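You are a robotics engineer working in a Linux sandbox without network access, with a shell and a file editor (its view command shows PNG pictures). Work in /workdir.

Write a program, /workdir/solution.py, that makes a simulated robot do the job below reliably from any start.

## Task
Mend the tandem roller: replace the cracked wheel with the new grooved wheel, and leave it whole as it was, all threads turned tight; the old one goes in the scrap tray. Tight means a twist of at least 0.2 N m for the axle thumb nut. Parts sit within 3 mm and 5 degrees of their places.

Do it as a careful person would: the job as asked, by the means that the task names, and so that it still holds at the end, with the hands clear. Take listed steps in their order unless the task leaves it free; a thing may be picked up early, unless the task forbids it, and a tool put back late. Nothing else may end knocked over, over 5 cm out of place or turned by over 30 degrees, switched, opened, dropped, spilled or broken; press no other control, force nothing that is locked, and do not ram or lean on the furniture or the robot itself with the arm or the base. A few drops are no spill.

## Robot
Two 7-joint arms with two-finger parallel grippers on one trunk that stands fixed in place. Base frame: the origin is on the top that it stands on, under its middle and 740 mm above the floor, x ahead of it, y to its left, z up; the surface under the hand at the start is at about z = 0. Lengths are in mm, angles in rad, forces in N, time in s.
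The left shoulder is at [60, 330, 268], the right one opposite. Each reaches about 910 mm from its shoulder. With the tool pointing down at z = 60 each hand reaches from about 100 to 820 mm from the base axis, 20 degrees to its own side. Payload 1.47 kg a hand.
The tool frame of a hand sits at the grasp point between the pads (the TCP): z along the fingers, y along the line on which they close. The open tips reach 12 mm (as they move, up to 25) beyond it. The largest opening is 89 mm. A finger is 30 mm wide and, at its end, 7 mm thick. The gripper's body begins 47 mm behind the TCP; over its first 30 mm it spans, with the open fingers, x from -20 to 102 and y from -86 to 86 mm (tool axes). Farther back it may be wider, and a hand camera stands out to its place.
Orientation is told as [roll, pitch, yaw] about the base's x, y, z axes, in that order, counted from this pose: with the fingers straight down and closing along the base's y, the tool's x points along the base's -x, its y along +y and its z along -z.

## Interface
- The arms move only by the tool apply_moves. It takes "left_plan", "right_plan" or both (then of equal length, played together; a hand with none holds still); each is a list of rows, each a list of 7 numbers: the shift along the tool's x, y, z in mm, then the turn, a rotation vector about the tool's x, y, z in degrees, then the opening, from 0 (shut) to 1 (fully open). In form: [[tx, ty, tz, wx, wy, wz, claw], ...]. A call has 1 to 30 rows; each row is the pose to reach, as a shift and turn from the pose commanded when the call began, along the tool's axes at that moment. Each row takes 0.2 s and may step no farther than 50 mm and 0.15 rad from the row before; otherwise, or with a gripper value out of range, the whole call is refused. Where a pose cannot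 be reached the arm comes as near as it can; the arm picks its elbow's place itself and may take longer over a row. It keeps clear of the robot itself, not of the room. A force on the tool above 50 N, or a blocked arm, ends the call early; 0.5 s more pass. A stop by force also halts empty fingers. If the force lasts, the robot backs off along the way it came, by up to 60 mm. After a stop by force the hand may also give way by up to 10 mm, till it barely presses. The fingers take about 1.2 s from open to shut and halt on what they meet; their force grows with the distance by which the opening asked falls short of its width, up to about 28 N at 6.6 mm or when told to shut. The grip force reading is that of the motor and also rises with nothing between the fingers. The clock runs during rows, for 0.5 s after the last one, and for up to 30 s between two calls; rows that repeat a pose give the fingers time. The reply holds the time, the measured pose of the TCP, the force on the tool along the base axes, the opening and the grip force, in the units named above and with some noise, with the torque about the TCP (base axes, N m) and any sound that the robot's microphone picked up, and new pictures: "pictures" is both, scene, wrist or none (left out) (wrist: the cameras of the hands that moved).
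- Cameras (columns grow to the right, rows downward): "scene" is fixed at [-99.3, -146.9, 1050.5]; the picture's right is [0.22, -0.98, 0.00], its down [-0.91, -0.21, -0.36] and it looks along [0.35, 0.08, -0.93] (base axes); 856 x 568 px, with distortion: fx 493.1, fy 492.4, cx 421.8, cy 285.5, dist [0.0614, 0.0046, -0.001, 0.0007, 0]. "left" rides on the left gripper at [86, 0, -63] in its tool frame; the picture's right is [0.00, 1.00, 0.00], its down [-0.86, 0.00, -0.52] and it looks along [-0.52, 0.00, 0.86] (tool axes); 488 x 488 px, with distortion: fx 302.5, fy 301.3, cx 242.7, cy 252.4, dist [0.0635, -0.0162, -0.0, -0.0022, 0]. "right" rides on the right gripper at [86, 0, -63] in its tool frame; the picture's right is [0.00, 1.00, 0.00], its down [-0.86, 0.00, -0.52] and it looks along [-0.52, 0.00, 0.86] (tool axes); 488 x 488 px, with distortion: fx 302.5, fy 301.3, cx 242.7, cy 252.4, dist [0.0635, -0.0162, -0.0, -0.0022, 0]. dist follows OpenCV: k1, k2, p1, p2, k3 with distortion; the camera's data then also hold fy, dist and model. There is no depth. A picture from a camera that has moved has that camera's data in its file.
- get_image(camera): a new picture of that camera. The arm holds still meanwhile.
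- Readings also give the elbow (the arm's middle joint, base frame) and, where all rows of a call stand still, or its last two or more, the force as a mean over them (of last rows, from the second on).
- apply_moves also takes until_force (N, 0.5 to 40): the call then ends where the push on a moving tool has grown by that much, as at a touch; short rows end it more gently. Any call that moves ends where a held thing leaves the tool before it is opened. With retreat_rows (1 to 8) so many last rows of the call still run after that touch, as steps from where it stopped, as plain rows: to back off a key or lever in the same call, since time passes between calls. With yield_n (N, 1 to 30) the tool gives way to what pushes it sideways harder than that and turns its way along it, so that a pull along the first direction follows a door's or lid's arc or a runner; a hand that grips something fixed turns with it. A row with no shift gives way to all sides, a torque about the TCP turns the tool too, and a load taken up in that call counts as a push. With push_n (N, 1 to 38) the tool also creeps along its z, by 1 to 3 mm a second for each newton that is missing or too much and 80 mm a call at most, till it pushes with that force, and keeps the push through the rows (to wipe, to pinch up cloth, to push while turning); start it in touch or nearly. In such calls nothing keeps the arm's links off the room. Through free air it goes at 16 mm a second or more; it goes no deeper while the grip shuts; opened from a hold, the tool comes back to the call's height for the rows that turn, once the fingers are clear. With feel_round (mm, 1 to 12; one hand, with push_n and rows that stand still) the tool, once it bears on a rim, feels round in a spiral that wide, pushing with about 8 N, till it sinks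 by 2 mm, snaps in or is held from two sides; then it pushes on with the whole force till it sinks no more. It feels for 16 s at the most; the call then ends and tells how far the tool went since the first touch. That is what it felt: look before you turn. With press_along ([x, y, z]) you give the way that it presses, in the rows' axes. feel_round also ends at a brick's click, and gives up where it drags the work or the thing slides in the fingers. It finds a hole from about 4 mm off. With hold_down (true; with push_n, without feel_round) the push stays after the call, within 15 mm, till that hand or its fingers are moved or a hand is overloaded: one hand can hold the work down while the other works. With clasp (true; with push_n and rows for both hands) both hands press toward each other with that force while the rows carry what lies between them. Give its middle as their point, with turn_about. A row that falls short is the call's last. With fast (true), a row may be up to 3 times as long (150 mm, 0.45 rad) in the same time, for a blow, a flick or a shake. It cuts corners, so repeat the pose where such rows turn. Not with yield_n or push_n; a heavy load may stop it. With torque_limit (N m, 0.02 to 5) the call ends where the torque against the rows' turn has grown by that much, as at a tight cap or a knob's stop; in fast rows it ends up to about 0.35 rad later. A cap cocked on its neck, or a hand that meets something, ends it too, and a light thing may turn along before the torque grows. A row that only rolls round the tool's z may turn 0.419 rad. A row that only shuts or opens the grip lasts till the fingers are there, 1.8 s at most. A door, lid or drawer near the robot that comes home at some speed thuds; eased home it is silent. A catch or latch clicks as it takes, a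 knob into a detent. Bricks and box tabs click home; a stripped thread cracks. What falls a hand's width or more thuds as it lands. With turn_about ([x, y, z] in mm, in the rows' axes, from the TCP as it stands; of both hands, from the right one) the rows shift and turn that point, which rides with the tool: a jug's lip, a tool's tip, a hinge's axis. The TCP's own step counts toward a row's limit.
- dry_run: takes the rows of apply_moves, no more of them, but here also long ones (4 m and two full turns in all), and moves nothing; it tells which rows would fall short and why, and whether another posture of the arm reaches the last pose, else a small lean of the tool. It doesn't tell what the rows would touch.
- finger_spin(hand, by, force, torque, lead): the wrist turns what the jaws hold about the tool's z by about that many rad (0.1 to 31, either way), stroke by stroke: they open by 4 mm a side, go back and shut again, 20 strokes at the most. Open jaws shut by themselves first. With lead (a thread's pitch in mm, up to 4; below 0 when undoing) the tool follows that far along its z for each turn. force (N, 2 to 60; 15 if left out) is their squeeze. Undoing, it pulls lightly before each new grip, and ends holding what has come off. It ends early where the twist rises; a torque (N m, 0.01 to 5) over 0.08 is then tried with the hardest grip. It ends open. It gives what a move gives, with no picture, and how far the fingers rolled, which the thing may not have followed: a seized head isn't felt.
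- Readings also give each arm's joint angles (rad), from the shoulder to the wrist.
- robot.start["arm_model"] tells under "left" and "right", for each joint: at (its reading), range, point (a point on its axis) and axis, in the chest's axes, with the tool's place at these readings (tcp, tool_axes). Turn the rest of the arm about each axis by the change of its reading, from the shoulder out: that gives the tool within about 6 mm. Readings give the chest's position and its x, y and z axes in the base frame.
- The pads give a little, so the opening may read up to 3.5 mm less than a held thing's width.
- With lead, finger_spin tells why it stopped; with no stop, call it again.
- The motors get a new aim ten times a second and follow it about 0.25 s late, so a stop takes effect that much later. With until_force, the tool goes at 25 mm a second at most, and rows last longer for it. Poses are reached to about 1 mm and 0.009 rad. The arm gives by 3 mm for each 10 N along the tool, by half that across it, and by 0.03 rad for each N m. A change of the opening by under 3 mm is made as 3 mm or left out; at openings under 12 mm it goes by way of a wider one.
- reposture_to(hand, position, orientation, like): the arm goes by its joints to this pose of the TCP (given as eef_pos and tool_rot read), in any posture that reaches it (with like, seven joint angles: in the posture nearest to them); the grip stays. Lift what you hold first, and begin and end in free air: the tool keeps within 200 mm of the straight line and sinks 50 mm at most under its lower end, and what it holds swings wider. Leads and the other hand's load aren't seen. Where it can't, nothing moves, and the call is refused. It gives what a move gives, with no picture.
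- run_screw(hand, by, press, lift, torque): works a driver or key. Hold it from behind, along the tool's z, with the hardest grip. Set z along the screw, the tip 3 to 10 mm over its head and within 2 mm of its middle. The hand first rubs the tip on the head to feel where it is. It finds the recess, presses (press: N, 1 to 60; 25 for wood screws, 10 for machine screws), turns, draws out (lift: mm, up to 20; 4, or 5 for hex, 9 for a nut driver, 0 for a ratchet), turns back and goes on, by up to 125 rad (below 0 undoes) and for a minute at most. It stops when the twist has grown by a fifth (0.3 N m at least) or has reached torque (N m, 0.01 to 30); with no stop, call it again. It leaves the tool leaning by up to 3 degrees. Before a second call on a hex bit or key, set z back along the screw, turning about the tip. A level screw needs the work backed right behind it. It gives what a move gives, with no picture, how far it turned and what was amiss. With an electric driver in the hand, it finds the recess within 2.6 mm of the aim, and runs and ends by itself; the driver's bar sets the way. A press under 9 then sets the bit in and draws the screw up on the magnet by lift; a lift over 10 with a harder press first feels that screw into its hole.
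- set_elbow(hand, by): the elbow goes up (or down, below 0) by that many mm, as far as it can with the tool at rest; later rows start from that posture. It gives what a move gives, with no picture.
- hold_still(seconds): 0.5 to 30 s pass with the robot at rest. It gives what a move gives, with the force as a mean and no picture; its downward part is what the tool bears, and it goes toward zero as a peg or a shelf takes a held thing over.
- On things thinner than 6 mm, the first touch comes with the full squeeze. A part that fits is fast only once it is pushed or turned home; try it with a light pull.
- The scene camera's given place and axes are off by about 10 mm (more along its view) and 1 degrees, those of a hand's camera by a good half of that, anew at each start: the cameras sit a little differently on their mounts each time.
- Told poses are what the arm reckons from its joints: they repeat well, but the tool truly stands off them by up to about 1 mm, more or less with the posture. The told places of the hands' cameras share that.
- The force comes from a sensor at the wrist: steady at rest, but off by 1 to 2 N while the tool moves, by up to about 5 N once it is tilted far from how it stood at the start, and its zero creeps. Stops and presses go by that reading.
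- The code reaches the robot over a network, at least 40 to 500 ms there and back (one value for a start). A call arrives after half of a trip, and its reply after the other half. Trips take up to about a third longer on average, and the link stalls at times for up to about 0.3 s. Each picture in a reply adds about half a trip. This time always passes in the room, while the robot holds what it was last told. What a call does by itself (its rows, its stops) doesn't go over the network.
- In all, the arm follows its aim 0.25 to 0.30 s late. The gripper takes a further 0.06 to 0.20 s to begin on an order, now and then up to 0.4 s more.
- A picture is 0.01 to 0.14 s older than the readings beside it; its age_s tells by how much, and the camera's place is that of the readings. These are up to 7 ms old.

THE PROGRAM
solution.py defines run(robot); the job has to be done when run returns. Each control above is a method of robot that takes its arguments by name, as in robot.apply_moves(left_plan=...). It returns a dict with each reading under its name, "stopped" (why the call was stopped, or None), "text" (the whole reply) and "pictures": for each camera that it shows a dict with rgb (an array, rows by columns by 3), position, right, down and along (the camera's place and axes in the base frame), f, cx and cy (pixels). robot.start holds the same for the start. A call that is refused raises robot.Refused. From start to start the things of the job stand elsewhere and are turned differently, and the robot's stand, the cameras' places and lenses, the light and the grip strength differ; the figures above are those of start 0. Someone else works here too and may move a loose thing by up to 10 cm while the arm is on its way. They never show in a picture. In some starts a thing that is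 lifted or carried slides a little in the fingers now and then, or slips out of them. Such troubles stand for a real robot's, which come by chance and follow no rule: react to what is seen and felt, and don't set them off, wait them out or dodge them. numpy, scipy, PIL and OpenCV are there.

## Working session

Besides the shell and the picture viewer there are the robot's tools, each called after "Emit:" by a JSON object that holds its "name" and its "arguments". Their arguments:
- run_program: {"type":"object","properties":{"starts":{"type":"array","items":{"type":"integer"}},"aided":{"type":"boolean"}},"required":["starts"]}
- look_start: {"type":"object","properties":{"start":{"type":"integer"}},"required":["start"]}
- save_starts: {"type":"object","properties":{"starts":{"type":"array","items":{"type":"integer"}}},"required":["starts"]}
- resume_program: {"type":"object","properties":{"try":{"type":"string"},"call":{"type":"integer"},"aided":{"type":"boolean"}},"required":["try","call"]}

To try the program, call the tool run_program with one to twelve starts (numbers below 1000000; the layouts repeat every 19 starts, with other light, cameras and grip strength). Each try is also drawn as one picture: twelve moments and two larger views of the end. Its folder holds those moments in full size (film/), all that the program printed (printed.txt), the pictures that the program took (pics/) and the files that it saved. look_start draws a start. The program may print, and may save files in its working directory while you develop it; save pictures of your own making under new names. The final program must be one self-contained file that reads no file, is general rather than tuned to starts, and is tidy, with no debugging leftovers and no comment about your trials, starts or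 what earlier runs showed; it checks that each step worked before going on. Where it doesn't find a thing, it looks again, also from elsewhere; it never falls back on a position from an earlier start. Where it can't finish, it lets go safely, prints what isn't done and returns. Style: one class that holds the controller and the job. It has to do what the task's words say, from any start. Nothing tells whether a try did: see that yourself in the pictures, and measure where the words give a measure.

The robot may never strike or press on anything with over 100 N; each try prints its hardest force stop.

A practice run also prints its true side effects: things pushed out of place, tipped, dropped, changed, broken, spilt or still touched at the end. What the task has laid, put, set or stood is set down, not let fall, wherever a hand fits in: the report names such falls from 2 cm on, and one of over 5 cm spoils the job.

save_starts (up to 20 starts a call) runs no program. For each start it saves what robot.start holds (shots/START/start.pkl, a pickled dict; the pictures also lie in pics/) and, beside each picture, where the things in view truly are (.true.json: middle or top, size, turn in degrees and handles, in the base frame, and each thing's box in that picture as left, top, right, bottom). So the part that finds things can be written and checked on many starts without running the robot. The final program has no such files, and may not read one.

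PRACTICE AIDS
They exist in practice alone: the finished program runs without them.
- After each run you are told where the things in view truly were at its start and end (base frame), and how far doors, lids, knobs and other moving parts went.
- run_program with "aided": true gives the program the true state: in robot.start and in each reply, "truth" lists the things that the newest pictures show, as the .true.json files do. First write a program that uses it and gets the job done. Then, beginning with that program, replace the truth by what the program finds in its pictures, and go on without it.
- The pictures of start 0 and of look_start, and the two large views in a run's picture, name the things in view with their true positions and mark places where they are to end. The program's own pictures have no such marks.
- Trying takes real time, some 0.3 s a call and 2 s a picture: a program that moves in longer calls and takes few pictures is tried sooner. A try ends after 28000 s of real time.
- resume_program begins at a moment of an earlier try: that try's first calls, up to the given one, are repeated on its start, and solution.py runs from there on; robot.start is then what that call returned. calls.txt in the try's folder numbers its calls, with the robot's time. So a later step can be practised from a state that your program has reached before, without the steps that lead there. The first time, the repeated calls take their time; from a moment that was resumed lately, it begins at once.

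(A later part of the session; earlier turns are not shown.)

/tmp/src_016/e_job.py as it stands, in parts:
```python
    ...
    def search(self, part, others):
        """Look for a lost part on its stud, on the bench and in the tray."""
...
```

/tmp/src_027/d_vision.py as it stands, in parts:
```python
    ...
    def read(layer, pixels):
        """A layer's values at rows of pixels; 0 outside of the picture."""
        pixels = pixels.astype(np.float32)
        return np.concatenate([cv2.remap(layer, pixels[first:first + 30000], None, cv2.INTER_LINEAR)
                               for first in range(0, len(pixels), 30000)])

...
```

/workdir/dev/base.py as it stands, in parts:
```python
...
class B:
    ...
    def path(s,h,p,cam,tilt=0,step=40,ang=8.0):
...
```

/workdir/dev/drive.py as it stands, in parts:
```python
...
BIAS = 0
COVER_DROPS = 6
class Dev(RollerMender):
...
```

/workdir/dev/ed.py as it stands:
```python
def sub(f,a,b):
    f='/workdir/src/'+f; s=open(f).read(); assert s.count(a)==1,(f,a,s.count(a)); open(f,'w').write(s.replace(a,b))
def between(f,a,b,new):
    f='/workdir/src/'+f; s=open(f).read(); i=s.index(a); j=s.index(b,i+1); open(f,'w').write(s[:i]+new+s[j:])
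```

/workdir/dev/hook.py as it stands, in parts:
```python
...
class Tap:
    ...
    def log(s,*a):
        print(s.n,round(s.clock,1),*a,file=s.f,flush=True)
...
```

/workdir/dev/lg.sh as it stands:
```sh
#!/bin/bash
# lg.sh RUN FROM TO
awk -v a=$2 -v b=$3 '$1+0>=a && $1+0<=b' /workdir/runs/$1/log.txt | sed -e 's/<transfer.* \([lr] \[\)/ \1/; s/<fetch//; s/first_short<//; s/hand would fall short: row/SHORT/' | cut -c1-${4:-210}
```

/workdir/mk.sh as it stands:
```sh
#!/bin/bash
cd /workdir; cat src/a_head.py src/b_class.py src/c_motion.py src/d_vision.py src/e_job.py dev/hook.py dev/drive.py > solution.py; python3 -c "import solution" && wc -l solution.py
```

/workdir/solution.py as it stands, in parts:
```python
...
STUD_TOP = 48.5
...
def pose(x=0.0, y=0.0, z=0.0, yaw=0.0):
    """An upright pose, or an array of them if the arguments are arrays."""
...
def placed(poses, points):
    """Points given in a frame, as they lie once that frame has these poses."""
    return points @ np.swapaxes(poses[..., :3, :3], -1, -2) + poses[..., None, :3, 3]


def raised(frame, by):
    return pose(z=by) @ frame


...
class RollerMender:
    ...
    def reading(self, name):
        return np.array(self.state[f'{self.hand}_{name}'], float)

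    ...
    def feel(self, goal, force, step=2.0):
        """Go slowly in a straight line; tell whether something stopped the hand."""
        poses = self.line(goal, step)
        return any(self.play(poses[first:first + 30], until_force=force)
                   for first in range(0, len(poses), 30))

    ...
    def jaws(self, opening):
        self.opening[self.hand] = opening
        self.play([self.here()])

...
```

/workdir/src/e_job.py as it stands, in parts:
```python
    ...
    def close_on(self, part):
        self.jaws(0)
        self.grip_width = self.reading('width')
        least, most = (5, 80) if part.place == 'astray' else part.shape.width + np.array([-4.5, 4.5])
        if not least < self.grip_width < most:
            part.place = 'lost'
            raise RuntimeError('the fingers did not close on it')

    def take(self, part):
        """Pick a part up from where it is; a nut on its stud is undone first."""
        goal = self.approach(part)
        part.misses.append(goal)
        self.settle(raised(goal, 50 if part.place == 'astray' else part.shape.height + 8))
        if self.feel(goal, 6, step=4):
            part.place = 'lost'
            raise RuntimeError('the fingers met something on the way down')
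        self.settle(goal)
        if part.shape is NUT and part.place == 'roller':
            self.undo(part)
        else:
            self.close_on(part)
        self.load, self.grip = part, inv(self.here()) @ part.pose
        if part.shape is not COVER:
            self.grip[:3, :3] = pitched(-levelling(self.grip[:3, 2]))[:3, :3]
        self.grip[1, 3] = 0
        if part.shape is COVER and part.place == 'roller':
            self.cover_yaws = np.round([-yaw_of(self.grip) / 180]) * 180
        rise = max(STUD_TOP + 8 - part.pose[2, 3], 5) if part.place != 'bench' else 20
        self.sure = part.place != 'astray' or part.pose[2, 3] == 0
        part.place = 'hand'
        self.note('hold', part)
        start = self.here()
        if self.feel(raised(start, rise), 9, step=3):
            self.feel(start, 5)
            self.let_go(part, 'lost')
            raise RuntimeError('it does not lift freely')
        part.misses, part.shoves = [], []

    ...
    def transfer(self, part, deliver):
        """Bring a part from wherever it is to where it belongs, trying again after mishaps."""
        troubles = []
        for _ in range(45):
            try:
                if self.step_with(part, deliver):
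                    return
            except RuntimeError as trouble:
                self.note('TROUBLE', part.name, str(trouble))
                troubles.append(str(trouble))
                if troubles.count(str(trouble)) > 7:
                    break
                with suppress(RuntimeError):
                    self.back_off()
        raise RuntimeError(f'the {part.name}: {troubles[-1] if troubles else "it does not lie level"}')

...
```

```bash
cd /workdir; dev/lg.sh 029_start10 317 329 260; echo; dev/lg.sh 029_start10 249 260 260; for r in 029_start0 029_start2 029_start3 029_start6 029_start12 029_start14 029_start16; do echo == $r; grep -E "located|## odd|## hold|close_on" runs/$r/log.txt | grep -A3 -E "located astray .* l(3[0-9]|5[0-9]|[12][0-9])\." | cut -c1-200 | sed -e 's/<step_with.* \([lr] \[\)/ \1/' | head -30; done
```

```text
317 531.0 dry route<cheapest<odd_grasp
317 531.0 ## odd [<252.6 -146.5 66.1 y89.7 l33.6>] 60.00 7.21
318 531.0 dry route<travel<approach
319 542.7 apply_ follow<travel<approach<take r [252.7, -146.2, 126.3] yaw 89.7 lean 33.3 F [-0.7, 0.6, -0.1] Tz 0.08 w 60.4 g 0.1 q [1.3, -0.2, -0.8, 2.5, 0.2, 1.3, -1.1]
320 544.0 apply_ follow<settle<take<step_with r [252.7, -147.3, 116.1] yaw 89.7 lean 33.8 F [-0.8, 0.7, 0.0] Tz 0.07 w 60.4 g 0.1 q [1.3, -0.1, -0.8, 2.5, 0.2, 1.2, -1.1]
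321 545.2 apply_ follow<settle<take<step_with r [253.0, -146.1, 116.2] yaw 89.8 lean 33.8 F [-0.6, 0.7, 0.0] Tz 0.07 w 60.4 g 0.1 q [1.3, -0.1, -0.8, 2.5, 0.2, 1.2, -1.1]
322 548.9 apply_ feel<take<step_with<step_with r [252.0, -146.7, 65.9] yaw 89.4 lean 33.4 F [-1.0, 0.6, 0.4] Tz 0.08 w 60.4 g 0.1 q [1.3, 0.0, -0.8, 2.5, 0.4, 1.1, -1.3]
323 551.1 apply_ jaws<close_on<take<step_with r [258.8, -145.3, 70.1] yaw 89.6 lean 32.8 F [7.1, -1.1, 9.9] Tz 0.23 w 9.6 g 21.0 q [1.3, 0.0, -0.8, 2.5, 0.3, 1.1, -1.3]
323 551.1 ## hold cover
323 551.1    truth carriag[228.0, -149.0, 41.0]y-90.0t28
324 553.3 apply_ feel<take<step_with<step_with r [252.4, -147.0, 80.5] yaw 89.4 lean 33.3 F [-0.6, 0.7, -4.9] Tz 0.07 w 7.9 g 21.4 q [1.3, -0.0, -0.8, 2.5, 0.3, 1.1, -1.2]
325 553.3 dry route<choose<park
326 553.3 dry route<travel<lay
327 556.0 apply_ follow<travel<lay<park r [344.6, -143.4, 82.1] yaw 89.6 lean 3.6 F [-0.4, 0.1, 0.0] Tz 0.01 w 0.0 g 15.6 q [1.3, -0.2, -0.7, 2.6, -0.1, 0.7, -0.9] stopped in row 6 (right hand): the held thing left the tool; the commanded pose is now the measu
328 557.9 hold_s follow<travel<lay<park r [344.5, -143.3, 82.1] yaw 89.7 lean 3.6 F [-0.4, 0.2, 0.0] Tz 0.01 w 0.0 g 15.7 q [1.3, -0.2, -0.7, 2.6, -0.1, 0.7, -0.9]
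328 557.9 ## TROUBLE cover it left the fingers
329 559.2 apply_ jaws<back_off r [344.5, -143.3, 82.0] yaw 89.7 lean 3.6 F [-0.3, 0.1, 0.1] Tz 0.01 w 11.9 g 0.1 q [1.3, -0.2, -0.7, 2.6, -0.1, 0.7, -0.9]

249 411.3 dry route<cheapest<odd_grasp
249 411.3 ## odd [<226.2 -147.6 71.1 y89.9 l32.3>] 22.50 15.23
250 411.3 dry route<travel<approach
251 422.7 apply_ follow<travel<approach<take r [226.3, -147.9, 131.0] yaw 89.9 lean 32.1 F [0.5, -0.8, 0.3] Tz 0.07 w 22.1 g 0.0 q [1.1, -1.0, 0.2, 3.2, -0.5, 0.8, -0.0]
252 423.9 apply_ follow<settle<take<step_with r [226.6, -147.7, 121.8] yaw 90.0 lean 32.3 F [0.1, -0.7, 0.5] Tz 0.06 w 22.1 g 0.0 q [1.2, -0.9, 0.1, 3.2, -0.7, 0.8, 0.1]
253 425.2 apply_ follow<settle<take<step_with r [225.6, -147.4, 120.5] yaw 89.9 lean 32.6 F [0.4, -0.7, 0.6] Tz 0.06 w 22.1 g 0.0 q [1.2, -0.9, 0.0, 3.2, -0.7, 0.8, 0.1]
254 426.5 apply_ follow<settle<take<step_with r [226.1, -147.5, 121.1] yaw 89.8 lean 32.1 F [0.3, -0.7, 0.2] Tz 0.06 w 22.1 g 0.2 q [1.2, -0.9, 0.0, 3.2, -0.7, 0.8, 0.1]
255 430.0 apply_ feel<take<step_with<step_with r [226.3, -148.1, 71.1] yaw 89.9 lean 32.6 F [0.2, -0.8, 0.4] Tz 0.07 w 22.1 g 0.1 q [1.2, -0.6, -0.1, 3.2, -1.1, 0.6, 0.5]
256 431.5 apply_ jaws<close_on<take<step_with r [226.3, -148.1, 71.2] yaw 89.9 lean 32.6 F [0.3, -0.6, 0.6] Tz 0.07 w 7.9 g 21.2 q [1.2, -0.6, -0.1, 3.2, -1.1, 0.6, 0.5]
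256 431.5 ## hold cover
256 431.5    truth grooved[235.0, -188.0, 13.0]y-90.0t2 carriag[246.0, -151.0, 41.0]y-90.0t57 cracked[234.0, -110.0, 13.0]y-90.0t2
257 433.6 apply_ feel<take<step_with<step_with r [226.4, -148.2, 88.2] yaw 89.9 lean 32.5 F [0.3, -0.8, -0.9] Tz 0.06 w 7.9 g 20.8 q [1.2, -0.7, -0.1, 3.2, -1.0, 0.7, 0.3]
258 433.6 dry route<choose<park
259 433.6 dry route<travel<lay
260 438.1 apply_ follow<travel<lay<park r [395.1, 133.4, 91.6] yaw 89.6 lean 34.8 F [0.3, -0.9, -0.8] Tz 0.09 w 7.9 g 21.0 q [1.2, 0.4, -0.1, 2.0, -0.9, 0.6, 0.3]
== 029_start0
349 494.3 ## located astray <141.9 102.5 37.9 y-89.6 l57.1>
350 494.3 ## odd [<126.5 99.3 69.6 y-89.7 l32.9>] 22.50 15.29
356 509.8 apply_ jaws<close_on<take l [126.7, 99.5, 69.2] yaw -89.7 lean 32.9 F [0.5, 0.0, 0.8] Tz -0.05 w 7.9 g 28.5 q [1.4, -0.4, 0.4, 3.0, -0.6, 0.7, 0.7]
356 509.8 ## hold cover
--
417 593.7 ## located astray <140.8 102.6 38.0 y-89.8 l55.4>
418 593.7 ## odd [<124.4 99.5 69.2 y-89.8 l34.6>] 22.50 15.46
425 610.1 apply_ jaws<close_on<take l [124.9, 99.5, 69.1] yaw -89.8 lean 35.1 F [0.9, -0.1, 1.1] Tz -0.08 w 7.9 g 27.7 q [1.3, -0.4, 0.5, 3.0, -0.7, 0.7, 0.7]
425 610.1 ## hold cover
--
695 1014.9 ## located astray <145.8 100.6 41.0 y-89.9 l34.3>
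696 1014.9 ## odd [<158.2 97.6 66.2 y-89.9 l34.3>] 60.00 6.93
708 1037.5 apply_ jaws<close_on<take l [158.0, 97.9, 66.3] yaw -89.9 lean 34.2 F [-0.6, 0.2, 0.2] Tz 0.04 w 0.0 g 14.8 q [1.3, -0.1, -0.4, 2.7, 0.5, 1.0, -1.1] stopped in row 1 (left hand): 
709 1039.0 hold_s jaws<close_on<take l [158.0, 98.0, 66.5] yaw -89.9 lean 34.2 F [-0.6, -0.2, 0.0] Tz 0.01 w 0.0 g 14.7 q [1.3, -0.1, -0.4, 2.7, 0.5, 1.0, -1.1]
== 029_start2
274 403.8 ## located astray <242.4 174.9 3.4 y-87.7 l10.6>
275 403.8 ## odd [<286.5 104.7 27.0 y-87.7 l0.0>, <258.5 103.5 27.0 y-87.7 l0.0>] 0 8.14
295 440.6 ## located astray <238.8 173.9 3.4 y-89.8 l10.7>
296 440.6 ## odd [<200.1 245.1 32.7 y90.2 l3.1>, <251.1 245.4 32.7 y90.2 l3.1>] 0 8.64
319 479.9 ## located astray <261.3 170.3 0.0 y-107.0 l0.0>
320 479.9 ## odd [<254.1 71.1 27.0 y163.0 l0.0>, <262.2 97.9 27.0 y163.0 l0.0>] 0 24.48
--
429 654.3 ## located astray <191.8 101.4 39.8 y-89.9 l29.7>
430 654.3 ## odd [<202.7 98.4 65.1 y-89.9 l29.7>] 60.00 6.09
436 671.2 apply_ jaws<close_on<take l [204.3, 98.3, 65.6] yaw -89.9 lean 29.5 F [2.3, -0.3, -0.3] Tz 0.0 w 46.0 g 27.2 q [1.3, -0.1, -0.6, 2.6, 0.4, 1.0, -1.1]
436 671.2 ## hold cover
== 029_start3
321 486.7 ## located astray <546.9 59.5 38.7 y179.7 l58.7>
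322 486.7 ## odd [<549.9 74.0 70.8 y-0.4 l31.3>] 22.50 3.13
328 503.0 apply_ jaws<close_on<take l [550.7, 73.4, 71.1] yaw -0.2 lean 31.3 F [1.6, -2.0, 0.3] Tz 0.1 w 8.0 g 28.5 q [0.3, 0.4, 0.1, 2.0, 0.8, 0.7, -0.3]
328 503.0 ## hold cover
--
555 885.5 ## located astray <563.3 108.5 9.5 y179.5 l26.0>
556 885.5 ## odd [<566.6 118.2 36.1 y-0.5 l26.0>] 60.00 6.06
562 902.1 apply_ jaws<close_on<take l [566.7, 118.0, 36.0] yaw -0.4 lean 26.2 F [-0.3, 0.3, 0.1] Tz 0.03 w 46.0 g 27.3 q [0.3, 0.5, -0.0, 2.0, 0.8, 0.7, -0.4]
562 902.1 ## hold cover
== 029_start6
228 357.2 ## located astray <550.7 -54.7 41.3 y-1.1 l33.0>
229 357.2 ## odd [<553.8 -42.8 66.0 y-1.1 l33.0>] 60.00 6.42
238 378.7 apply_ jaws<close_on<take r [553.7, -42.5, 66.5] yaw -1.1 lean 32.9 F [-0.5, 0.5, -0.1] Tz 0.08 w 46.5 g 27.6 q [0.9, 0.8, -0.3, 1.3, -0.3, 1.4, 0.8]
238 378.7 ## hold cover
--
338 525.9 ## located astray <549.8 -59.5 38.8 y-0.6 l57.4>
339 525.9 ## odd [<552.7 -74.8 70.6 y-0.5 l32.6>] 22.50 3.26
344 541.6 apply_ jaws<close_on<take r [552.8, -74.8, 71.2] yaw -0.1 lean 32.4 F [0.8, 0.3, 0.8] Tz 0.03 w 8.0 g 27.6 q [0.5, 0.4, -0.2, 2.0, 1.0, 0.7, -0.4]
344 541.6 ## hold cover
--
491 781.5 ## located astray <549.6 -58.9 39.0 y-0.2 l57.2>
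492 781.5 ## odd [<552.4 -74.3 70.7 y-0.1 l32.8>] 22.50 3.28
499 799.7 apply_ jaws<close_on<take r [552.2, -74.0, 70.3] yaw -0.6 lean 32.8 F [1.0, 0.8, 0.7] Tz 0.05 w 8.0 g 28.0 q [0.5, 0.4, -0.1, 2.0, 1.0, 0.7, -0.4]
499 799.7 ## hold cover
== 029_start12
269 371.6 ## located astray <456.6 -24.5 17.5 y-0.1 l51.0>
270 371.6 ## odd [<459.4 -43.2 59.3 y0.1 l39.0>] 22.50 21.87
277 387.2 apply_ jaws<close_on<take r [459.3, -42.9, 59.4] yaw -0.1 lean 38.6 F [-1.1, 0.8, -0.5] Tz -0.12 w 0.0 g 21.5 q [0.0, 0.3, 0.5, 2.3, 1.2, 0.5, -0.6]
291 402.6 ## located astray <456.7 -19.5 15.4 y0.8 l44.6>
--
311 434.2 ## located astray <456.5 -6.6 3.3 y0.4 l10.4>
312 434.2 ## odd [<359.3 15.5 27.0 y-89.6 l0.0>, <410.3 15.9 27.0 y-89.6 l0.0>] 0 -4.11
331 467.7 ## located astray <483.5 -8.1 3.9 y-1.9 l5.5>
332 467.7 ## odd [<387.2 17.5 27.0 y-91.9 l0.0>, <438.1 15.8 27.0 y-91.9 l0.0>] 0 0.13
--
433 628.8 ## located astray <451.1 -54.2 41.1 y-0.5 l33.1>
434 628.8 ## odd [<454.0 -42.2 66.1 y-0.5 l33.1>] 60.00 6.57
440 645.3 apply_ jaws<close_on<take r [453.7, -41.9, 65.6] yaw -0.6 lean 33.0 F [0.8, -1.2, -0.4] Tz -0.05 w 46.0 g 27.1 q [0.7, 0.6, 0.1, 1.7, -0.4, 1.3, 1.1]
440 645.3 ## hold cover
--
485 700.3 ## located astray <449.6 -59.2 38.9 y0.7 l54.8>
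486 700.3 ## odd [<452.8 -75.8 69.9 y0.5 l35.2>] 22.50 3.52
498 721.5 apply_ jaws<close_on<take r [452.8, -76.0, 70.2] yaw 0.4 lean 35.2 F [-1.0, 0.5, -0.4] Tz -0.1 w 7.9 g 27.7 q [0.4, 0.2, 0.1, 2.4, 1.1, 0.6, -0.6]
498 721.5 ## hold cover
--
557 797.0 ## located astray <449.3 -6.2 3.4 y1.7 l10.1>
558 797.0 ## odd [<351.7 13.7 27.0 y-88.3 l0.0>, <402.7 15.2 27.0 y-88.3 l0.0>] 0 -5.33
578 837.4 ## located astray <484.7 -6.1 3.1 y-1.1 l9.6>
579 837.4 ## odd [<555.8 -51.1 33.0 y-91.1 l0.0>, <556.4 -23.1 33.0 y-91.1 l0.0>] 0 -4.78
== 029_start14
270 424.7 ## located astray <349.8 -59.4 38.5 y0.6 l55.8>
271 424.7 ## odd [<353.2 -75.5 69.8 y0.2 l34.2>] 22.50 3.42
277 442.3 apply_ jaws<close_on<take r [353.2, -75.8, 69.9] yaw 0.2 lean 33.8 F [0.4, -2.8, 2.3] Tz 0.01 w 8.1 g 27.7 q [0.4, -0.0, 0.2, 2.7, 1.3, 0.5, -0.6]
277 442.3 ## hold cover
--
508 851.3 ## located astray <346.7 -57.5 39.2 y-0.2 l59.9>
509 851.3 ## odd [<349.5 -68.1 73.1 y0.3 l20.0>] 30.46 12.08
516 869.8 apply_ jaws<close_on<take r [350.4, -66.9, 75.1] yaw 0.2 lean 20.3 F [0.3, -1.4, 4.1] Tz 0.03 w 8.1 g 27.6 q [0.6, -0.0, 0.1, 2.7, 0.8, 0.4, -0.0]
516 869.8 ## hold cover
== 029_start16
235 355.6 ## located astray <548.8 -60.5 38.1 y0.2 l54.8>
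236 355.6 ## odd [<551.9 -77.1 69.2 y0.1 l35.2>] 22.50 3.52
243 373.3 apply_ jaws<close_on<take r [551.3, -75.8, 69.4] yaw 0.3 lean 35.3 F [-0.1, 3.1, 0.6] Tz -0.19 w 7.9 g 28.1 q [-0.0, 0.5, 0.4, 2.1, 0.8, 0.6, -0.3]
243 373.3 ## hold cover
--
374 558.4 ## located astray <548.1 -54.7 40.7 y0.5 l33.5>
375 558.4 ## odd [<551.2 -42.6 66.2 y0.5 l33.5>] 60.00 6.91
382 577.0 apply_ jaws<close_on<take r [554.4, -48.3, 79.9] yaw 0.0 lean 34.4 F [-8.4, -11.9, 25.6] Tz -0.01 w 10.1 g 27.5 q [0.7, 0.8, 0.0, 1.3, -0.5, 1.5, 0.9]
382 577.0 ## hold cover
--
480 737.6 ## located astray <548.5 -59.7 38.6 y1.2 l56.5>
481 737.6 ## odd [<551.8 -75.4 70.2 y1.4 l33.5>] 22.50 3.35
488 755.2 apply_ jaws<close_on<take r [551.9, -75.0, 71.0] yaw 1.4 lean 33.9 F [-0.8, 0.7, 2.0] Tz 0.0 w 7.9 g 27.9 q [-0.1, 0.5, 0.4, 2.0, 0.7, 0.6, -0.3]
488 755.2 ## hold cover
--
547 838.4 ## located astray <549.1 -54.7 41.3 y-0.3 l32.2>
548 838.4 ## odd [<552.0 -43.0 65.8 y-0.3 l32.2>] 60.00 6.18
553 854.4 apply_ jaws<close_on<take r [554.3, -47.7, 79.5] yaw -0.6 lean 32.9 F [-10.3, -12.3, 27.5] Tz 0.2 w 12.4 g 27.4 q [0.7, 0.8, -0.0, 1.3, -0.4, 1.4, 0.9]
553 854.4 ## hold cover
569 873.5 ## located astray <550.6 -58.8 39.3 y0.4 l39.3>
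570 873.5 ## odd [<453.4 -34.7 56.8 y90.4 l0.0>, <504.4 -34.4 56.8 y90.4 l0.0>] 0 6.76
589 906.2 ## located astray <550.6 -58.9 39.5 y0.4 l39.7>
590 906.2 ## odd [<647.4 -33.4 56.4 y90.4 l0.0>, <596.4 -33.8 56.4 y90.4 l0.0>] 0 7.20
609 942.8 ## located astray <547.9 -59.5 39.6 y0.1 l40.0>
610 942.8 ## odd [<620.0 -94.0 75.8 y0.1 l0.0>, <619.9 -43.0 75.8 y0.1 l0.0>] 0 8.20
--
649 1013.9 ## located astray <548.6 -59.4 38.6 y1.4 l56.8>
650 1013.9 ## odd [<551.9 -75.0 70.3 y1.5 l33.2>] 22.50 3.32
655 1029.1 apply_ jaws<close_on<take r [552.4, -75.0, 70.5] yaw 1.1 lean 33.5 F [0.4, 1.5, 1.2] Tz 0.0 w 7.9 g 28.1 q [-0.1, 0.5, 0.4, 2.0, 0.7, 0.6, -0.3]
655 1029.1 ## hold cover
```

```bash
cd /workdir; cp -r src /tmp/src_029; cat > /tmp/w.py <<'E'
import re,glob,sys
import numpy as np
out=[]
for f in sorted(glob.glob('runs/02[3-9]_start*/log.txt')):
    L=open(f).read().split('\n'); hover=None; last=None; want=None
    for i,l in enumerate(L):
        m=re.search(r' F \[([^\]]*)\]',l)
        if '## hold' in l: want=l; continue
        if not m: continue
        F=[float(x) for x in m.group(1).split(',')]
        if 'feel<take' in l:
            if want:
                if 'feel<take' not in L[i+1]:
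                    out.append((round(hover-F[2],1),f.split('/')[1],want[:40],'stopped' in l)); want=None
            else: hover=last
        last=F[2]
out.sort()
print(len(out)); print(out[:6]); print(*out[-14:],sep='\n')
for k in ('nut','cover','spacer','wheel'):
    v=np.array([o[0] for o in out if k in o[2] and not o[3]]); print(k,len(v),np.percentile(v,[0,5,50,95,100]))
E
python3 /tmp/w.py
```

```text
399
[(-7.3, '023_start162', '242 382.7 ## hold cover', True), (-0.3, '023_start223', '293 457.9 ## hold spacer', False), (-0.2, '023_start21', '270 437.3 ## hold spacer', False), (-0.1, '023_start21', '132 204.4 ## hold thumb nut', False), (-0.1, '023_start95', '219 377.2 ## hold spacer', False), (-0.1, '029_start2', '774 1149.7 ## hold cover', False)]
(1.7, '028_start2', '507 737.3 ## hold cover', False)
(1.7, '029_start0', '660 973.9 ## hold cover', False)
(1.7, '029_start16', '514 796.2 ## hold cover', False)
(1.7, '029_start2', '747 1107.0 ## hold cover', False)
(1.7, '029_start6', '320 504.2 ## hold cover', False)
(1.7, '029_start6', '457 735.5 ## hold cover', False)
(1.8, '028_start2', '282 401.4 ## hold cover', False)
(1.8, '028_start6', '384 631.9 ## hold cover', False)
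(1.8, '028_start6', '425 697.0 ## hold cover', False)
(1.8, '029_start2', '663 980.0 ## hold cover', False)
(1.9, '027_start0', '468 687.2 ## hold cover', False)
(1.9, '028_start6', '637 1055.7 ## hold cover', False)
(2.0, '029_start2', '721 1068.1 ## hold cover', False)
(4.9, '029_start10', '323 551.1 ## hold cover', False)
nut 92 [-0.1  0.1  0.6  1.   1.1]
cover 265 [-0.1  0.8  1.2  1.7  4.9]
spacer 20 [-0.3   -0.205  0.2    0.405  0.5  ]
wheel 21 [0.3 0.3 0.6 1.  1.1]
```

```bash
cd /workdir; cat > /tmp/e.py <<'E'
import sys; sys.path.insert(0,'dev')
from ed import *
sub('e_job.py','''        self.jaws(0)
        self.grip_width = self.reading('width')
        least, most = (5, 80) if part.place == 'astray' else part.shape.width + np.array([-4.5, 4.5])
        if not least < self.grip_width < most:
''','''        least, most = part.shape.width - 4.5, part.shape.width + 4.5
        if part.place == 'astray':              # it may shift in the fingers, but not flip over
            least, most = max(self.opening[self.hand] - 32, 5), 80
        self.jaws(0)
        self.grip_width = self.reading('width')
        if not least < self.grip_width < most:
''')
sub('e_job.py','''        if self.feel(goal, 6, step=4):
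            part.place = 'lost'
''','''        empty = self.reading('force')[2]
        if self.feel(goal, 6, step=4):
            part.place = 'lost'
''')
sub('e_job.py','''        rise = max(STUD_TOP + 8 - part.pose[2, 3], 5) if part.place != 'bench' else 20
''','''        lowest = placed(part.pose, part.shape.body)[:, 2].min()
        rise = max(STUD_TOP + 8 - lowest, 5) if part.place != 'bench' else 20
''')
sub('e_job.py','''        if self.feel(raised(start, rise), 9, step=3):
''','''        if self.feel(raised(start, rise), 9, step=3) or empty - self.reading('force')[2] > 3.3:
''')
sub('e_job.py',"troubles.count(str(trouble)) > 7","troubles.count(str(trouble)) > 9")
E
python3 /tmp/e.py; sed -i 's/^COVER_DROPS = 6/COVER_DROPS = 0/' dev/drive.py; ./mk.sh; python3 dev/lint.py; grep -n "^DROPS\|^BIAS\|^COVER_DROPS" solution.py
```

```text
1623 solution.py
unused methods []
unused globals []
1562:DROPS = {}
1563:BIAS = 0
1564:COVER_DROPS = 0
```

Emit:
{"name": "run_program", "arguments": {"starts": [304,325,347,367,390,411,432,452,472,493,503,514]}}

```text
start 304: the program ran to its end; ended at 788 s after 514 calls; force stops 1, the hardest at 50 N; side effects: none; picture: runs/030_start304/film.png
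truly, at the start (base frame, mm): grooved wheel middle [317.0, 239.0, 7.0], turned 117.0 degrees; grooved wheel middle [135.0, 61.0, 13.0], turned -90.0 degrees; carriage cover middle [143.0, 100.0, 34.0], turned -90.0 degrees; axle thumb nut middle [135.0, 139.0, 45.0], turned -90.0 degrees; axle thumb nut middle [135.0, 61.0, 45.0], turned -90.0 degrees; cracked wheel middle [135.0, 139.0, 13.0], turned -90.0 degrees; scrap tray top [120.0, -200.0, 4.0], turned -90.0 degrees; leaflet middle [494.0, 183.0, 133.0], turned -85.0 degrees
truly, at the end (base frame, mm): grooved wheel middle [135.0, 139.0, 13.0], turned -180.0 degrees; grooved wheel middle [135.0, 61.0, 13.0], turned -89.0 degrees; carriage cover middle [143.0, 99.0, 33.0], turned -91.0 degrees; axle thumb nut middle [135.0, 139.0, 45.0], turned -38.0 degrees; axle thumb nut middle [135.0, 61.0, 45.0], turned 15.0 degrees; cracked wheel middle [120.0, -199.0, 11.0], turned -89.0 degrees; scrap tray top [120.0, -200.0, 4.0], turned -90.0 degrees
The roller is mended, and the cracked wheel lies in the scrap tray.
tw0.26 tw0.29

start 325: the program ran to its end; ended at 693 s after 489 calls; force stops 0; side effects: none; picture: runs/030_start325/film.png
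truly, at the start (base frame, mm): grooved wheel middle [269.0, 237.0, 7.0], turned 64.0 degrees; grooved wheel middle [185.0, 61.0, 13.0], turned -90.0 degrees; carriage cover middle [193.0, 100.0, 34.0], turned -90.0 degrees; axle thumb nut middle [185.0, 139.0, 45.0], turned -90.0 degrees; axle thumb nut middle [185.0, 61.0, 45.0], turned -90.0 degrees; cracked wheel middle [185.0, 139.0, 13.0], turned -90.0 degrees; scrap tray top [170.0, -200.0, 4.0], turned -90.0 degrees; leaflet middle [517.0, 10.0, 133.0], turned -89.0 degrees; tandem roller carriage middle [193.0, 100.0, 24.0], turned -90.0 degrees
truly, at the end (base frame, mm): grooved wheel middle [185.0, 139.0, 13.0], turned 58.0 degrees; grooved wheel middle [185.0, 61.0, 13.0], turned -90.0 degrees; carriage cover middle [192.0, 101.0, 33.0], turned -90.0 degrees; axle thumb nut middle [185.0, 139.0, 45.0], turned -115.0 degrees; axle thumb nut middle [185.0, 61.0, 45.0], turned -97.0 degrees; cracked wheel middle [170.0, -200.0, 11.0], turned -90.0 degrees; scrap tray top [170.0, -200.0, 4.0], turned -90.0 degrees
The roller is mended, and the cracked wheel lies in the scrap tray.
tw0.30 p p p p tw0.31

start 347: the program ran to its end; ended at 641 s after 398 calls; force stops 0; side effects: tr wheel0 on the floor; picture: runs/030_start347/film.png
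truly, at the start (base frame, mm): grooved wheel middle [296.0, 436.0, 7.0], turned 127.0 degrees; spacer collar middle [185.0, 289.0, 25.0], turned -90.0 degrees; grooved wheel middle [185.0, 211.0, 13.0], turned -90.0 degrees; spacer collar middle [185.0, 211.0, 25.0], turned -90.0 degrees; carriage cover middle [193.0, 250.0, 34.0], turned -90.0 degrees; axle thumb nut middle [185.0, 289.0, 45.0], turned -90.0 degrees; axle thumb nut middle [185.0, 211.0, 45.0], turned -90.0 degrees; cracked wheel middle [185.0, 289.0, 13.0], turned -90.0 degrees; leaflet middle [523.0, 240.0, 133.0], turned -97.0 degrees; scrap tray middle [170.0, -50.0, 15.0], turned -90.0 degrees; tandem roller carriage middle [193.0, 250.0, 24.0], turned -90.0 degrees; short offcut middle [870.0, 16.0, 422.0], turned 89.0 degrees
truly, at the end (base frame, mm): 
Stopped: the new wheel: the arm finds no way there. Not done: fit the new wheel and its spacer; put the cover on and turn the nuts tight; check the mended roller
379:new wh:the arm finds no way there 382:new wh:the arm finds no way there 384:new wh:the arm finds no way there 386:new wh:the arm finds no way there 388:new wh:the arm finds no way there 390:new wh:the arm finds no way there 392:new wh:the arm finds no way there 394:new wh:the arm finds no way there 396:new wh:the arm finds no way there 398:new wh:the arm finds no way there

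start 367: the program ran to its end; ended at 832 s after 505 calls; force stops 0; side effects: none; picture: runs/030_start367/film.png
truly, at the start (base frame, mm): grooved wheel middle [339.0, 81.0, 7.0], turned -165.0 degrees; grooved wheel middle [589.0, -65.0, 13.0], turned 0.0 degrees; carriage cover middle [550.0, -57.0, 34.0], turned 0.0 degrees; axle thumb nut middle [511.0, -65.0, 45.0], turned 0.0 degrees; axle thumb nut middle [589.0, -65.0, 45.0], turned 0.0 degrees; cracked wheel middle [511.0, -65.0, 13.0], turned 0.0 degrees; scrap tray top [850.0, -80.0, 4.0], turned 0.0 degrees; leaflet middle [661.0, 203.0, 133.0], turned -10.0 degrees; tandem roller carriage middle [550.0, -57.0, 24.0], turned 0.0 degrees
truly, at the end (base frame, mm): grooved wheel middle [511.0, -65.0, 13.0], turned 96.0 degrees; grooved wheel middle [589.0, -65.0, 13.0], turned -1.0 degrees; carriage cover middle [550.0, -56.0, 33.0], turned 0.0 degrees; axle thumb nut middle [511.0, -65.0, 45.0], turned 58.0 degrees; axle thumb nut middle [589.0, -65.0, 45.0], turned 31.0 degrees; cracked wheel middle [849.0, -79.0, 11.0], turned -175.0 degrees; scrap tray top [848.0, -80.0, 4.0], turned 0.0 degrees; short offcut middle [796.0, 555.0, 422.0], turned 178.0 degrees; short offcut middle [784.0, 620.0, 422.0], turned 179.0 degrees
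The roller is mended, and the cracked wheel lies in the scrap tray.
280:spacer:the fingers did not close on it tw0.26 tw0.27

start 390: the program ran to its end; ended at 774 s after 461 calls; force stops 0; side effects: none; picture: runs/030_start390/film.png
truly, at the start (base frame, mm): grooved wheel middle [323.0, 131.0, 7.0], turned -101.0 degrees; grooved wheel middle [235.0, -189.0, 13.0], turned -90.0 degrees; carriage cover middle [243.0, -150.0, 34.0], turned -90.0 degrees; axle thumb nut middle [235.0, -111.0, 45.0], turned -90.0 degrees; axle thumb nut middle [235.0, -189.0, 45.0], turned -90.0 degrees; cracked wheel middle [235.0, -111.0, 13.0], turned -90.0 degrees; scrap tray top [220.0, -450.0, 4.0], turned -90.0 degrees; leaflet middle [561.0, -165.0, 133.0], turned -87.0 degrees; tandem roller carriage middle [243.0, -150.0, 24.0], turned -90.0 degrees; scrap tray middle [220.0, -450.0, 15.0], turned -90.0 degrees
truly, at the end (base frame, mm): grooved wheel middle [235.0, -111.0, 13.0], turned -56.0 degrees; grooved wheel middle [235.0, -189.0, 13.0], turned -90.0 degrees; carriage cover middle [243.0, -149.0, 33.0], turned -90.0 degrees; axle thumb nut middle [235.0, -111.0, 45.0], turned -78.0 degrees; axle thumb nut middle [235.0, -189.0, 45.0], turned -40.0 degrees; cracked wheel middle [220.0, -450.0, 11.0], turned -89.0 degrees; scrap tray top [220.0, -450.0, 4.0], turned -90.0 degrees
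The roller is mended, and the cracked wheel lies in the scrap tray.
tw0.30 p tw0.32

start 411: the program ran to its end; ended at 774 s after 466 calls; force stops 0; side effects: none; picture: runs/030_start411/film.png
truly, at the start (base frame, mm): grooved wheel middle [143.0, -9.0, 7.0], turned 161.0 degrees; spacer collar middle [411.0, -65.0, 25.0], turned 0.0 degrees; grooved wheel middle [489.0, -65.0, 13.0], turned 0.0 degrees; spacer collar middle [489.0, -65.0, 25.0], turned 0.0 degrees; carriage cover middle [450.0, -57.0, 34.0], turned 0.0 degrees; axle thumb nut middle [411.0, -65.0, 45.0], turned 0.0 degrees; axle thumb nut middle [489.0, -65.0, 45.0], turned 0.0 degrees; cracked wheel middle [411.0, -65.0, 13.0], turned 0.0 degrees; scrap tray top [750.0, -80.0, 4.0], turned 0.0 degrees; leaflet middle [585.0, 208.0, 133.0], turned 19.0 degrees; tandem roller carriage middle [450.0, -57.0, 24.0], turned 0.0 degrees; scrap tray middle [750.0, -80.0, 15.0], turned 0.0 degrees
truly, at the end (base frame, mm): grooved wheel middle [411.0, -64.0, 13.0], turned 71.0 degrees; grooved wheel middle [489.0, -65.0, 13.0], turned -1.0 degrees; carriage cover middle [451.0, -57.0, 33.0], turned -1.0 degrees; axle thumb nut middle [411.0, -64.0, 45.0], turned 68.0 degrees; axle thumb nut middle [489.0, -65.0, 45.0], turned 64.0 degrees; cracked wheel middle [737.0, -80.0, 11.0], turned 180.0 degrees; scrap tray top [750.0, -80.0, 4.0], turned 0.0 degrees; short offcut middle [696.0, 555.0, 422.0], turned 178.0 degrees; short offcut middle [684.0, 620.0, 422.0], turned 179.0 degrees
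The roller is mended, and the cracked wheel lies in the scrap tray.
tw0.29 tw0.30

start 432: the program ran to its end; ended at 794 s after 529 calls; force stops 0; side effects: none; picture: runs/030_start432/film.png
truly, at the start (base frame, mm): grooved wheel middle [188.0, -94.0, 7.0], turned -79.0 degrees; grooved wheel middle [389.0, -65.0, 13.0], turned 0.0 degrees; spacer collar middle [389.0, -65.0, 25.0], turned 0.0 degrees; carriage cover middle [350.0, -57.0, 34.0], turned 0.0 degrees; axle thumb nut middle [311.0, -65.0, 45.0], turned 0.0 degrees; axle thumb nut middle [389.0, -65.0, 45.0], turned 0.0 degrees; cracked wheel middle [311.0, -65.0, 13.0], turned 0.0 degrees; scrap tray top [650.0, -80.0, 4.0], turned 0.0 degrees; leaflet middle [481.0, 155.0, 133.0], turned 8.0 degrees; scrap tray middle [650.0, -80.0, 15.0], turned 0.0 degrees; tandem roller carriage middle [350.0, -57.0, 24.0], turned 0.0 degrees
truly, at the end (base frame, mm): grooved wheel middle [311.0, -64.0, 13.0], turned -139.0 degrees; grooved wheel middle [389.0, -65.0, 13.0], turned 1.0 degrees; carriage cover middle [350.0, -57.0, 33.0], turned 1.0 degrees; axle thumb nut middle [311.0, -65.0, 45.0], turned -24.0 degrees; axle thumb nut middle [389.0, -65.0, 45.0], turned 80.0 degrees; short offcut middle [596.0, 555.0, 422.0], turned 178.0 degrees; short offcut middle [584.0, 620.0, 422.0], turned 179.0 degrees; short offcut middle [596.0, 685.0, 422.0], turned -177.0 degrees
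The roller is mended, and the cracked wheel lies in the scrap tray.
183:thumb :it left the fingers 215:cover:it left the fingers 268:cracke:it left the fingers 301:cracke:it left the fingers tw0.31 tw0.26

start 452: the program ran to its end; ended at 720 s after 501 calls; force stops 0; side effects: none; picture: runs/030_start452/film.png
truly, at the start (base frame, mm): grooved wheel middle [227.0, -111.0, 7.0], turned -144.0 degrees; grooved wheel middle [589.0, -65.0, 13.0], turned 0.0 degrees; carriage cover middle [550.0, -57.0, 34.0], turned 0.0 degrees; axle thumb nut middle [511.0, -65.0, 45.0], turned 0.0 degrees; axle thumb nut middle [589.0, -65.0, 45.0], turned 0.0 degrees; cracked wheel middle [511.0, -65.0, 13.0], turned 0.0 degrees; scrap tray top [850.0, -80.0, 4.0], turned 0.0 degrees; leaflet middle [584.0, 171.0, 133.0], turned -4.0 degrees; tandem roller carriage middle [550.0, -57.0, 24.0], turned 0.0 degrees
truly, at the end (base frame, mm): grooved wheel middle [511.0, -65.0, 13.0], turned 147.0 degrees; grooved wheel middle [589.0, -65.0, 13.0], turned 0.0 degrees; carriage cover middle [550.0, -57.0, 33.0], turned 0.0 degrees; axle thumb nut middle [511.0, -64.0, 45.0], turned -18.0 degrees; axle thumb nut middle [589.0, -65.0, 45.0], turned 30.0 degrees; cracked wheel middle [848.0, -80.0, 11.0], turned -175.0 degrees; scrap tray top [846.0, -80.0, 4.0], turned 0.0 degrees; short offcut middle [796.0, 555.0, 422.0], turned 178.0 degrees; short offcut middle [784.0, 620.0, 422.0], turned 179.0 degrees
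The roller is mended, and the cracked wheel lies in the scrap tray.
303:thumb :the fingers did not close on it tw0.26 tw0.29

start 472: the program ran to its end; ended at 893 s after 531 calls; force stops 0; side effects: none; picture: runs/030_start472/film.png
truly, at the start (base frame, mm): grooved wheel middle [429.0, 26.0, 7.0], turned 86.0 degrees; grooved wheel middle [589.0, -65.0, 13.0], turned 0.0 degrees; carriage cover middle [550.0, -57.0, 34.0], turned 0.0 degrees; axle thumb nut middle [511.0, -65.0, 45.0], turned 0.0 degrees; axle thumb nut middle [589.0, -65.0, 45.0], turned 0.0 degrees; cracked wheel middle [511.0, -65.0, 13.0], turned 0.0 degrees; scrap tray top [850.0, -80.0, 4.0], turned 0.0 degrees; leaflet middle [610.0, 181.0, 133.0], turned -4.0 degrees; tandem roller carriage middle [550.0, -57.0, 24.0], turned 0.0 degrees
truly, at the end (base frame, mm): grooved wheel middle [511.0, -65.0, 13.0], turned 11.0 degrees; grooved wheel middle [589.0, -65.0, 13.0], turned 0.0 degrees; carriage cover middle [550.0, -56.0, 33.0], turned 0.0 degrees; axle thumb nut middle [511.0, -64.0, 45.0], turned 52.0 degrees; axle thumb nut middle [589.0, -65.0, 45.0], turned 24.0 degrees; cracked wheel middle [850.0, -78.0, 11.0], turned -167.0 degrees; scrap tray top [849.0, -80.0, 4.0], turned 0.0 degrees; short offcut middle [796.0, 555.0, 422.0], turned 178.0 degrees; short offcut middle [784.0, 620.0, 422.0], turned 179.0 degrees
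The roller is mended, and the cracked wheel lies in the scrap tray.
282:spacer:the fingers did not close on it tw0.30 tw0.23 tw0.26

start 493: the program ran to its end; ended at 904 s after 658 calls; force stops 0; side effects: none; picture: runs/030_start493/film.png
truly, at the start (base frame, mm): grooved wheel middle [139.0, 586.0, 7.0], turned 158.0 degrees; grooved wheel middle [185.0, 211.0, 13.0], turned -90.0 degrees; carriage cover middle [193.0, 250.0, 34.0], turned -90.0 degrees; axle thumb nut middle [185.0, 289.0, 45.0], turned -90.0 degrees; axle thumb nut middle [185.0, 211.0, 45.0], turned -90.0 degrees; cracked wheel middle [185.0, 289.0, 13.0], turned -90.0 degrees; scrap tray top [170.0, -50.0, 4.0], turned -90.0 degrees; leaflet middle [469.0, 329.0, 133.0], turned -78.0 degrees; scrap tray middle [170.0, -50.0, 15.0], turned -90.0 degrees; tandem roller carriage middle [193.0, 250.0, 24.0], turned -90.0 degrees; short offcut middle [805.0, 4.0, 422.0], turned 88.0 degrees
truly, at the end (base frame, mm): grooved wheel middle [185.0, 289.0, 13.0], turned 79.0 degrees; grooved wheel middle [185.0, 211.0, 13.0], turned -91.0 degrees; carriage cover middle [193.0, 250.0, 33.0], turned -90.0 degrees; axle thumb nut middle [185.0, 289.0, 45.0], turned -92.0 degrees; axle thumb nut middle [185.0, 211.0, 45.0], turned -169.0 degrees; cracked wheel middle [169.0, -50.0, 11.0], turned -89.0 degrees; scrap tray top [170.0, -50.0, 4.0], turned -90.0 degrees; leaflet middle [469.0, 329.0, 133.0], turned -78.0 degrees
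The roller is mended, and the cracked wheel lies in the scrap tray.
tw0.32 tw0.31

start 503: the program ran to its end; ended at 811 s after 518 calls; force stops 0; side effects: none; picture: runs/030_start503/film.png
truly, at the start (base frame, mm): grooved wheel middle [66.0, 173.0, 7.0], turned 85.0 degrees; grooved wheel middle [185.0, 61.0, 13.0], turned -90.0 degrees; carriage cover middle [193.0, 100.0, 34.0], turned -90.0 degrees; axle thumb nut middle [185.0, 139.0, 45.0], turned -90.0 degrees; axle thumb nut middle [185.0, 61.0, 45.0], turned -90.0 degrees; cracked wheel middle [185.0, 139.0, 13.0], turned -90.0 degrees; scrap tray top [170.0, -200.0, 4.0], turned -90.0 degrees; leaflet middle [535.0, 32.0, 133.0], turned -81.0 degrees; tandem roller carriage middle [193.0, 100.0, 24.0], turned -90.0 degrees
truly, at the end (base frame, mm): grooved wheel middle [185.0, 139.0, 13.0], turned 150.0 degrees; grooved wheel middle [184.0, 61.0, 13.0], turned -91.0 degrees; carriage cover middle [193.0, 100.0, 33.0], turned -90.0 degrees; axle thumb nut middle [185.0, 139.0, 45.0], turned -55.0 degrees; axle thumb nut middle [185.0, 61.0, 45.0], turned -86.0 degrees; cracked wheel middle [169.0, -201.0, 11.0], turned -90.0 degrees; scrap tray top [170.0, -200.0, 4.0], turned -90.0 degrees
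The roller is mended, and the cracked wheel lies in the scrap tray.
tw0.35 tw0.36

start 514: the program ran to its end; ended at 710 s after 442 calls; force stops 0; side effects: none; picture: runs/030_start514/film.png
truly, at the start (base frame, mm): grooved wheel middle [679.0, 167.0, 7.0], turned 22.0 degrees; grooved wheel middle [511.0, 65.0, 13.0], turned 180.0 degrees; carriage cover middle [550.0, 57.0, 34.0], turned -180.0 degrees; axle thumb nut middle [589.0, 65.0, 45.0], turned -180.0 degrees; axle thumb nut middle [511.0, 65.0, 45.0], turned -180.0 degrees; cracked wheel middle [589.0, 65.0, 13.0], turned 180.0 degrees; scrap tray top [250.0, 80.0, 4.0], turned 180.0 degrees; leaflet middle [667.0, -162.0, 133.0], turned -175.0 degrees; tandem roller carriage middle [550.0, 57.0, 24.0], turned 180.0 degrees; scrap tray middle [250.0, 80.0, 15.0], turned 180.0 degrees
truly, at the end (base frame, mm): grooved wheel middle [590.0, 65.0, 13.0], turned -54.0 degrees; grooved wheel middle [511.0, 65.0, 13.0], turned -180.0 degrees; carriage cover middle [550.0, 57.0, 33.0], turned 179.0 degrees; axle thumb nut middle [589.0, 65.0, 45.0], turned -158.0 degrees; axle thumb nut middle [511.0, 65.0, 45.0], turned -43.0 degrees; cracked wheel middle [250.0, 81.0, 11.0], turned 0.0 degrees; scrap tray top [250.0, 80.0, 4.0], turned 180.0 degrees; short offcut middle [304.0, -555.0, 422.0], turned -2.0 degrees
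The roller is mended, and the cracked wheel lies in the scrap tray.
tw0.40 tw0.31
```

```bash
cd /workdir; grep "##" runs/030_start347/log.txt | cut -c1-150 | head -60; echo; grep -n "stopped" runs/030_start304/log.txt | grep -v "until_force\|as asked\|has grown\|grown" | cut -c1-600 | head
```

```text
41 62.7 ## leaflet <432.3 249.0 0.0 y-96.9 l0.0> 19.91
88 119.0 ## calibrate 14 [3.28, 2.44, 3.24, -0.28, 0.01, 0.11, -0.59, 3.81, 0.02] 0.29
88 119.0 ## calibrate 14 [3.1, 2.53, 3.29, -0.25, 0.07, 0.1, -0.04, 0.01, 0.02] 0.27
88 119.0 ## leaflet <429.6 251.0 0.0 y-96.1 l0.0> 21.92
92 126.3 ## on roller brass <184.8 289.2 37.0 y-90.2 l0.0> 1.00
212 335.0 ## hold thumb nut
224 352.1 ## on roller brass <185.0 211.0 37.0 y-90.2 l0.0> 1.00
286 479.6 ## hold thumb nut
298 495.8 ## on roller dark <192.9 250.1 29.0 y-90.1 l0.0> 0.89
301 502.2 ## hold cover
315 523.7 ## wheels [0.9399999976158142, 0.0] [0.05999999865889549, 1.0]
319 527.6 ## on roller orange <184.8 289.4 20.0 y-90.2 l0.0> 0.65
322 533.6 ## hold spacer
334 552.2 ## on roller brown <185.5 290.3 6.0 y-90.2 l0.0> 0.58
338 559.8 ## hold cracked wheel
343 568.6 ## recognise red <169.8 -49.8 0.0 y90.0 l0.0> 0.77
354 583.1 ## recognise red <169.9 -49.8 0.0 y89.9 l0.0> 0.99
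354 583.1 ## scrapped [[1.00, <167.9 -47.8 4.0 y0.0 l0.0>]]
362 599.6 ## recognise white <302.3 425.9 0.0 y0.0 l0.0> 0.69
368 610.7 ## hold new wheel
379 630.3 ## TROUBLE new wheel the arm finds no way there
382 633.4 ## TROUBLE new wheel the arm finds no way there
384 633.4 ## TROUBLE new wheel the arm finds no way there
386 633.4 ## TROUBLE new wheel the arm finds no way there
388 633.4 ## TROUBLE new wheel the arm finds no way there
390 633.4 ## TROUBLE new wheel the arm finds no way there
392 633.4 ## TROUBLE new wheel the arm finds no way there
394 633.4 ## TROUBLE new wheel the arm finds no way there
396 633.4 ## TROUBLE new wheel the arm finds no way there
398 633.4 ## TROUBLE new wheel the arm finds no way there
398 633.4 ## FAILED the new wheel: the arm finds no way there

207:198 324.9 apply_ jaws<close_on<take<step_with l [143.8, 100.6, 54.0] yaw -89.6 lean 0.7 F [-1.1, 0.7, 1.8] Tz 0.01 w 46.1 g 24.0 q [1.2, -0.4, -0.0, 3.0, 0.0, 0.5, -0.4] stops so far: 1, the hardest at 50 N stopped in row 1 (left hand): the force on the tool passed its limit at 50 N (the readings are from after the stop); the commanded pose is now the measured one
428:394 598.8 apply_ roll<stroke<tighten<mount_part l [135.8, 139.3, 64.0] yaw -164.3 lean 0.2 F [-0.9, 0.0, 0.5] Tz -0.18 w 26.0 g 24.3 q [1.7, -0.9, -0.8, 3.1, -0.8, 0.9, -1.2] stops so far: 1, the hardest at 50 N stopped in row 23 (left hand): the torque grew by the amount asked; the commanded pose is now the measured one
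516:476 739.8 apply_ roll<stroke<tighten<mount_part l [135.7, 61.4, 64.3] yaw -108.8 lean 0.4 F [-0.3, -0.4, 0.2] Tz -0.14 w 26.0 g 23.9 q [1.9, -0.4, -0.7, 2.9, -0.4, 0.6, -0.3] stops so far: 1, the hardest at 50 N stopped in row 19 (left hand): the torque grew by the amount asked; the commanded pose is now the measured one
```

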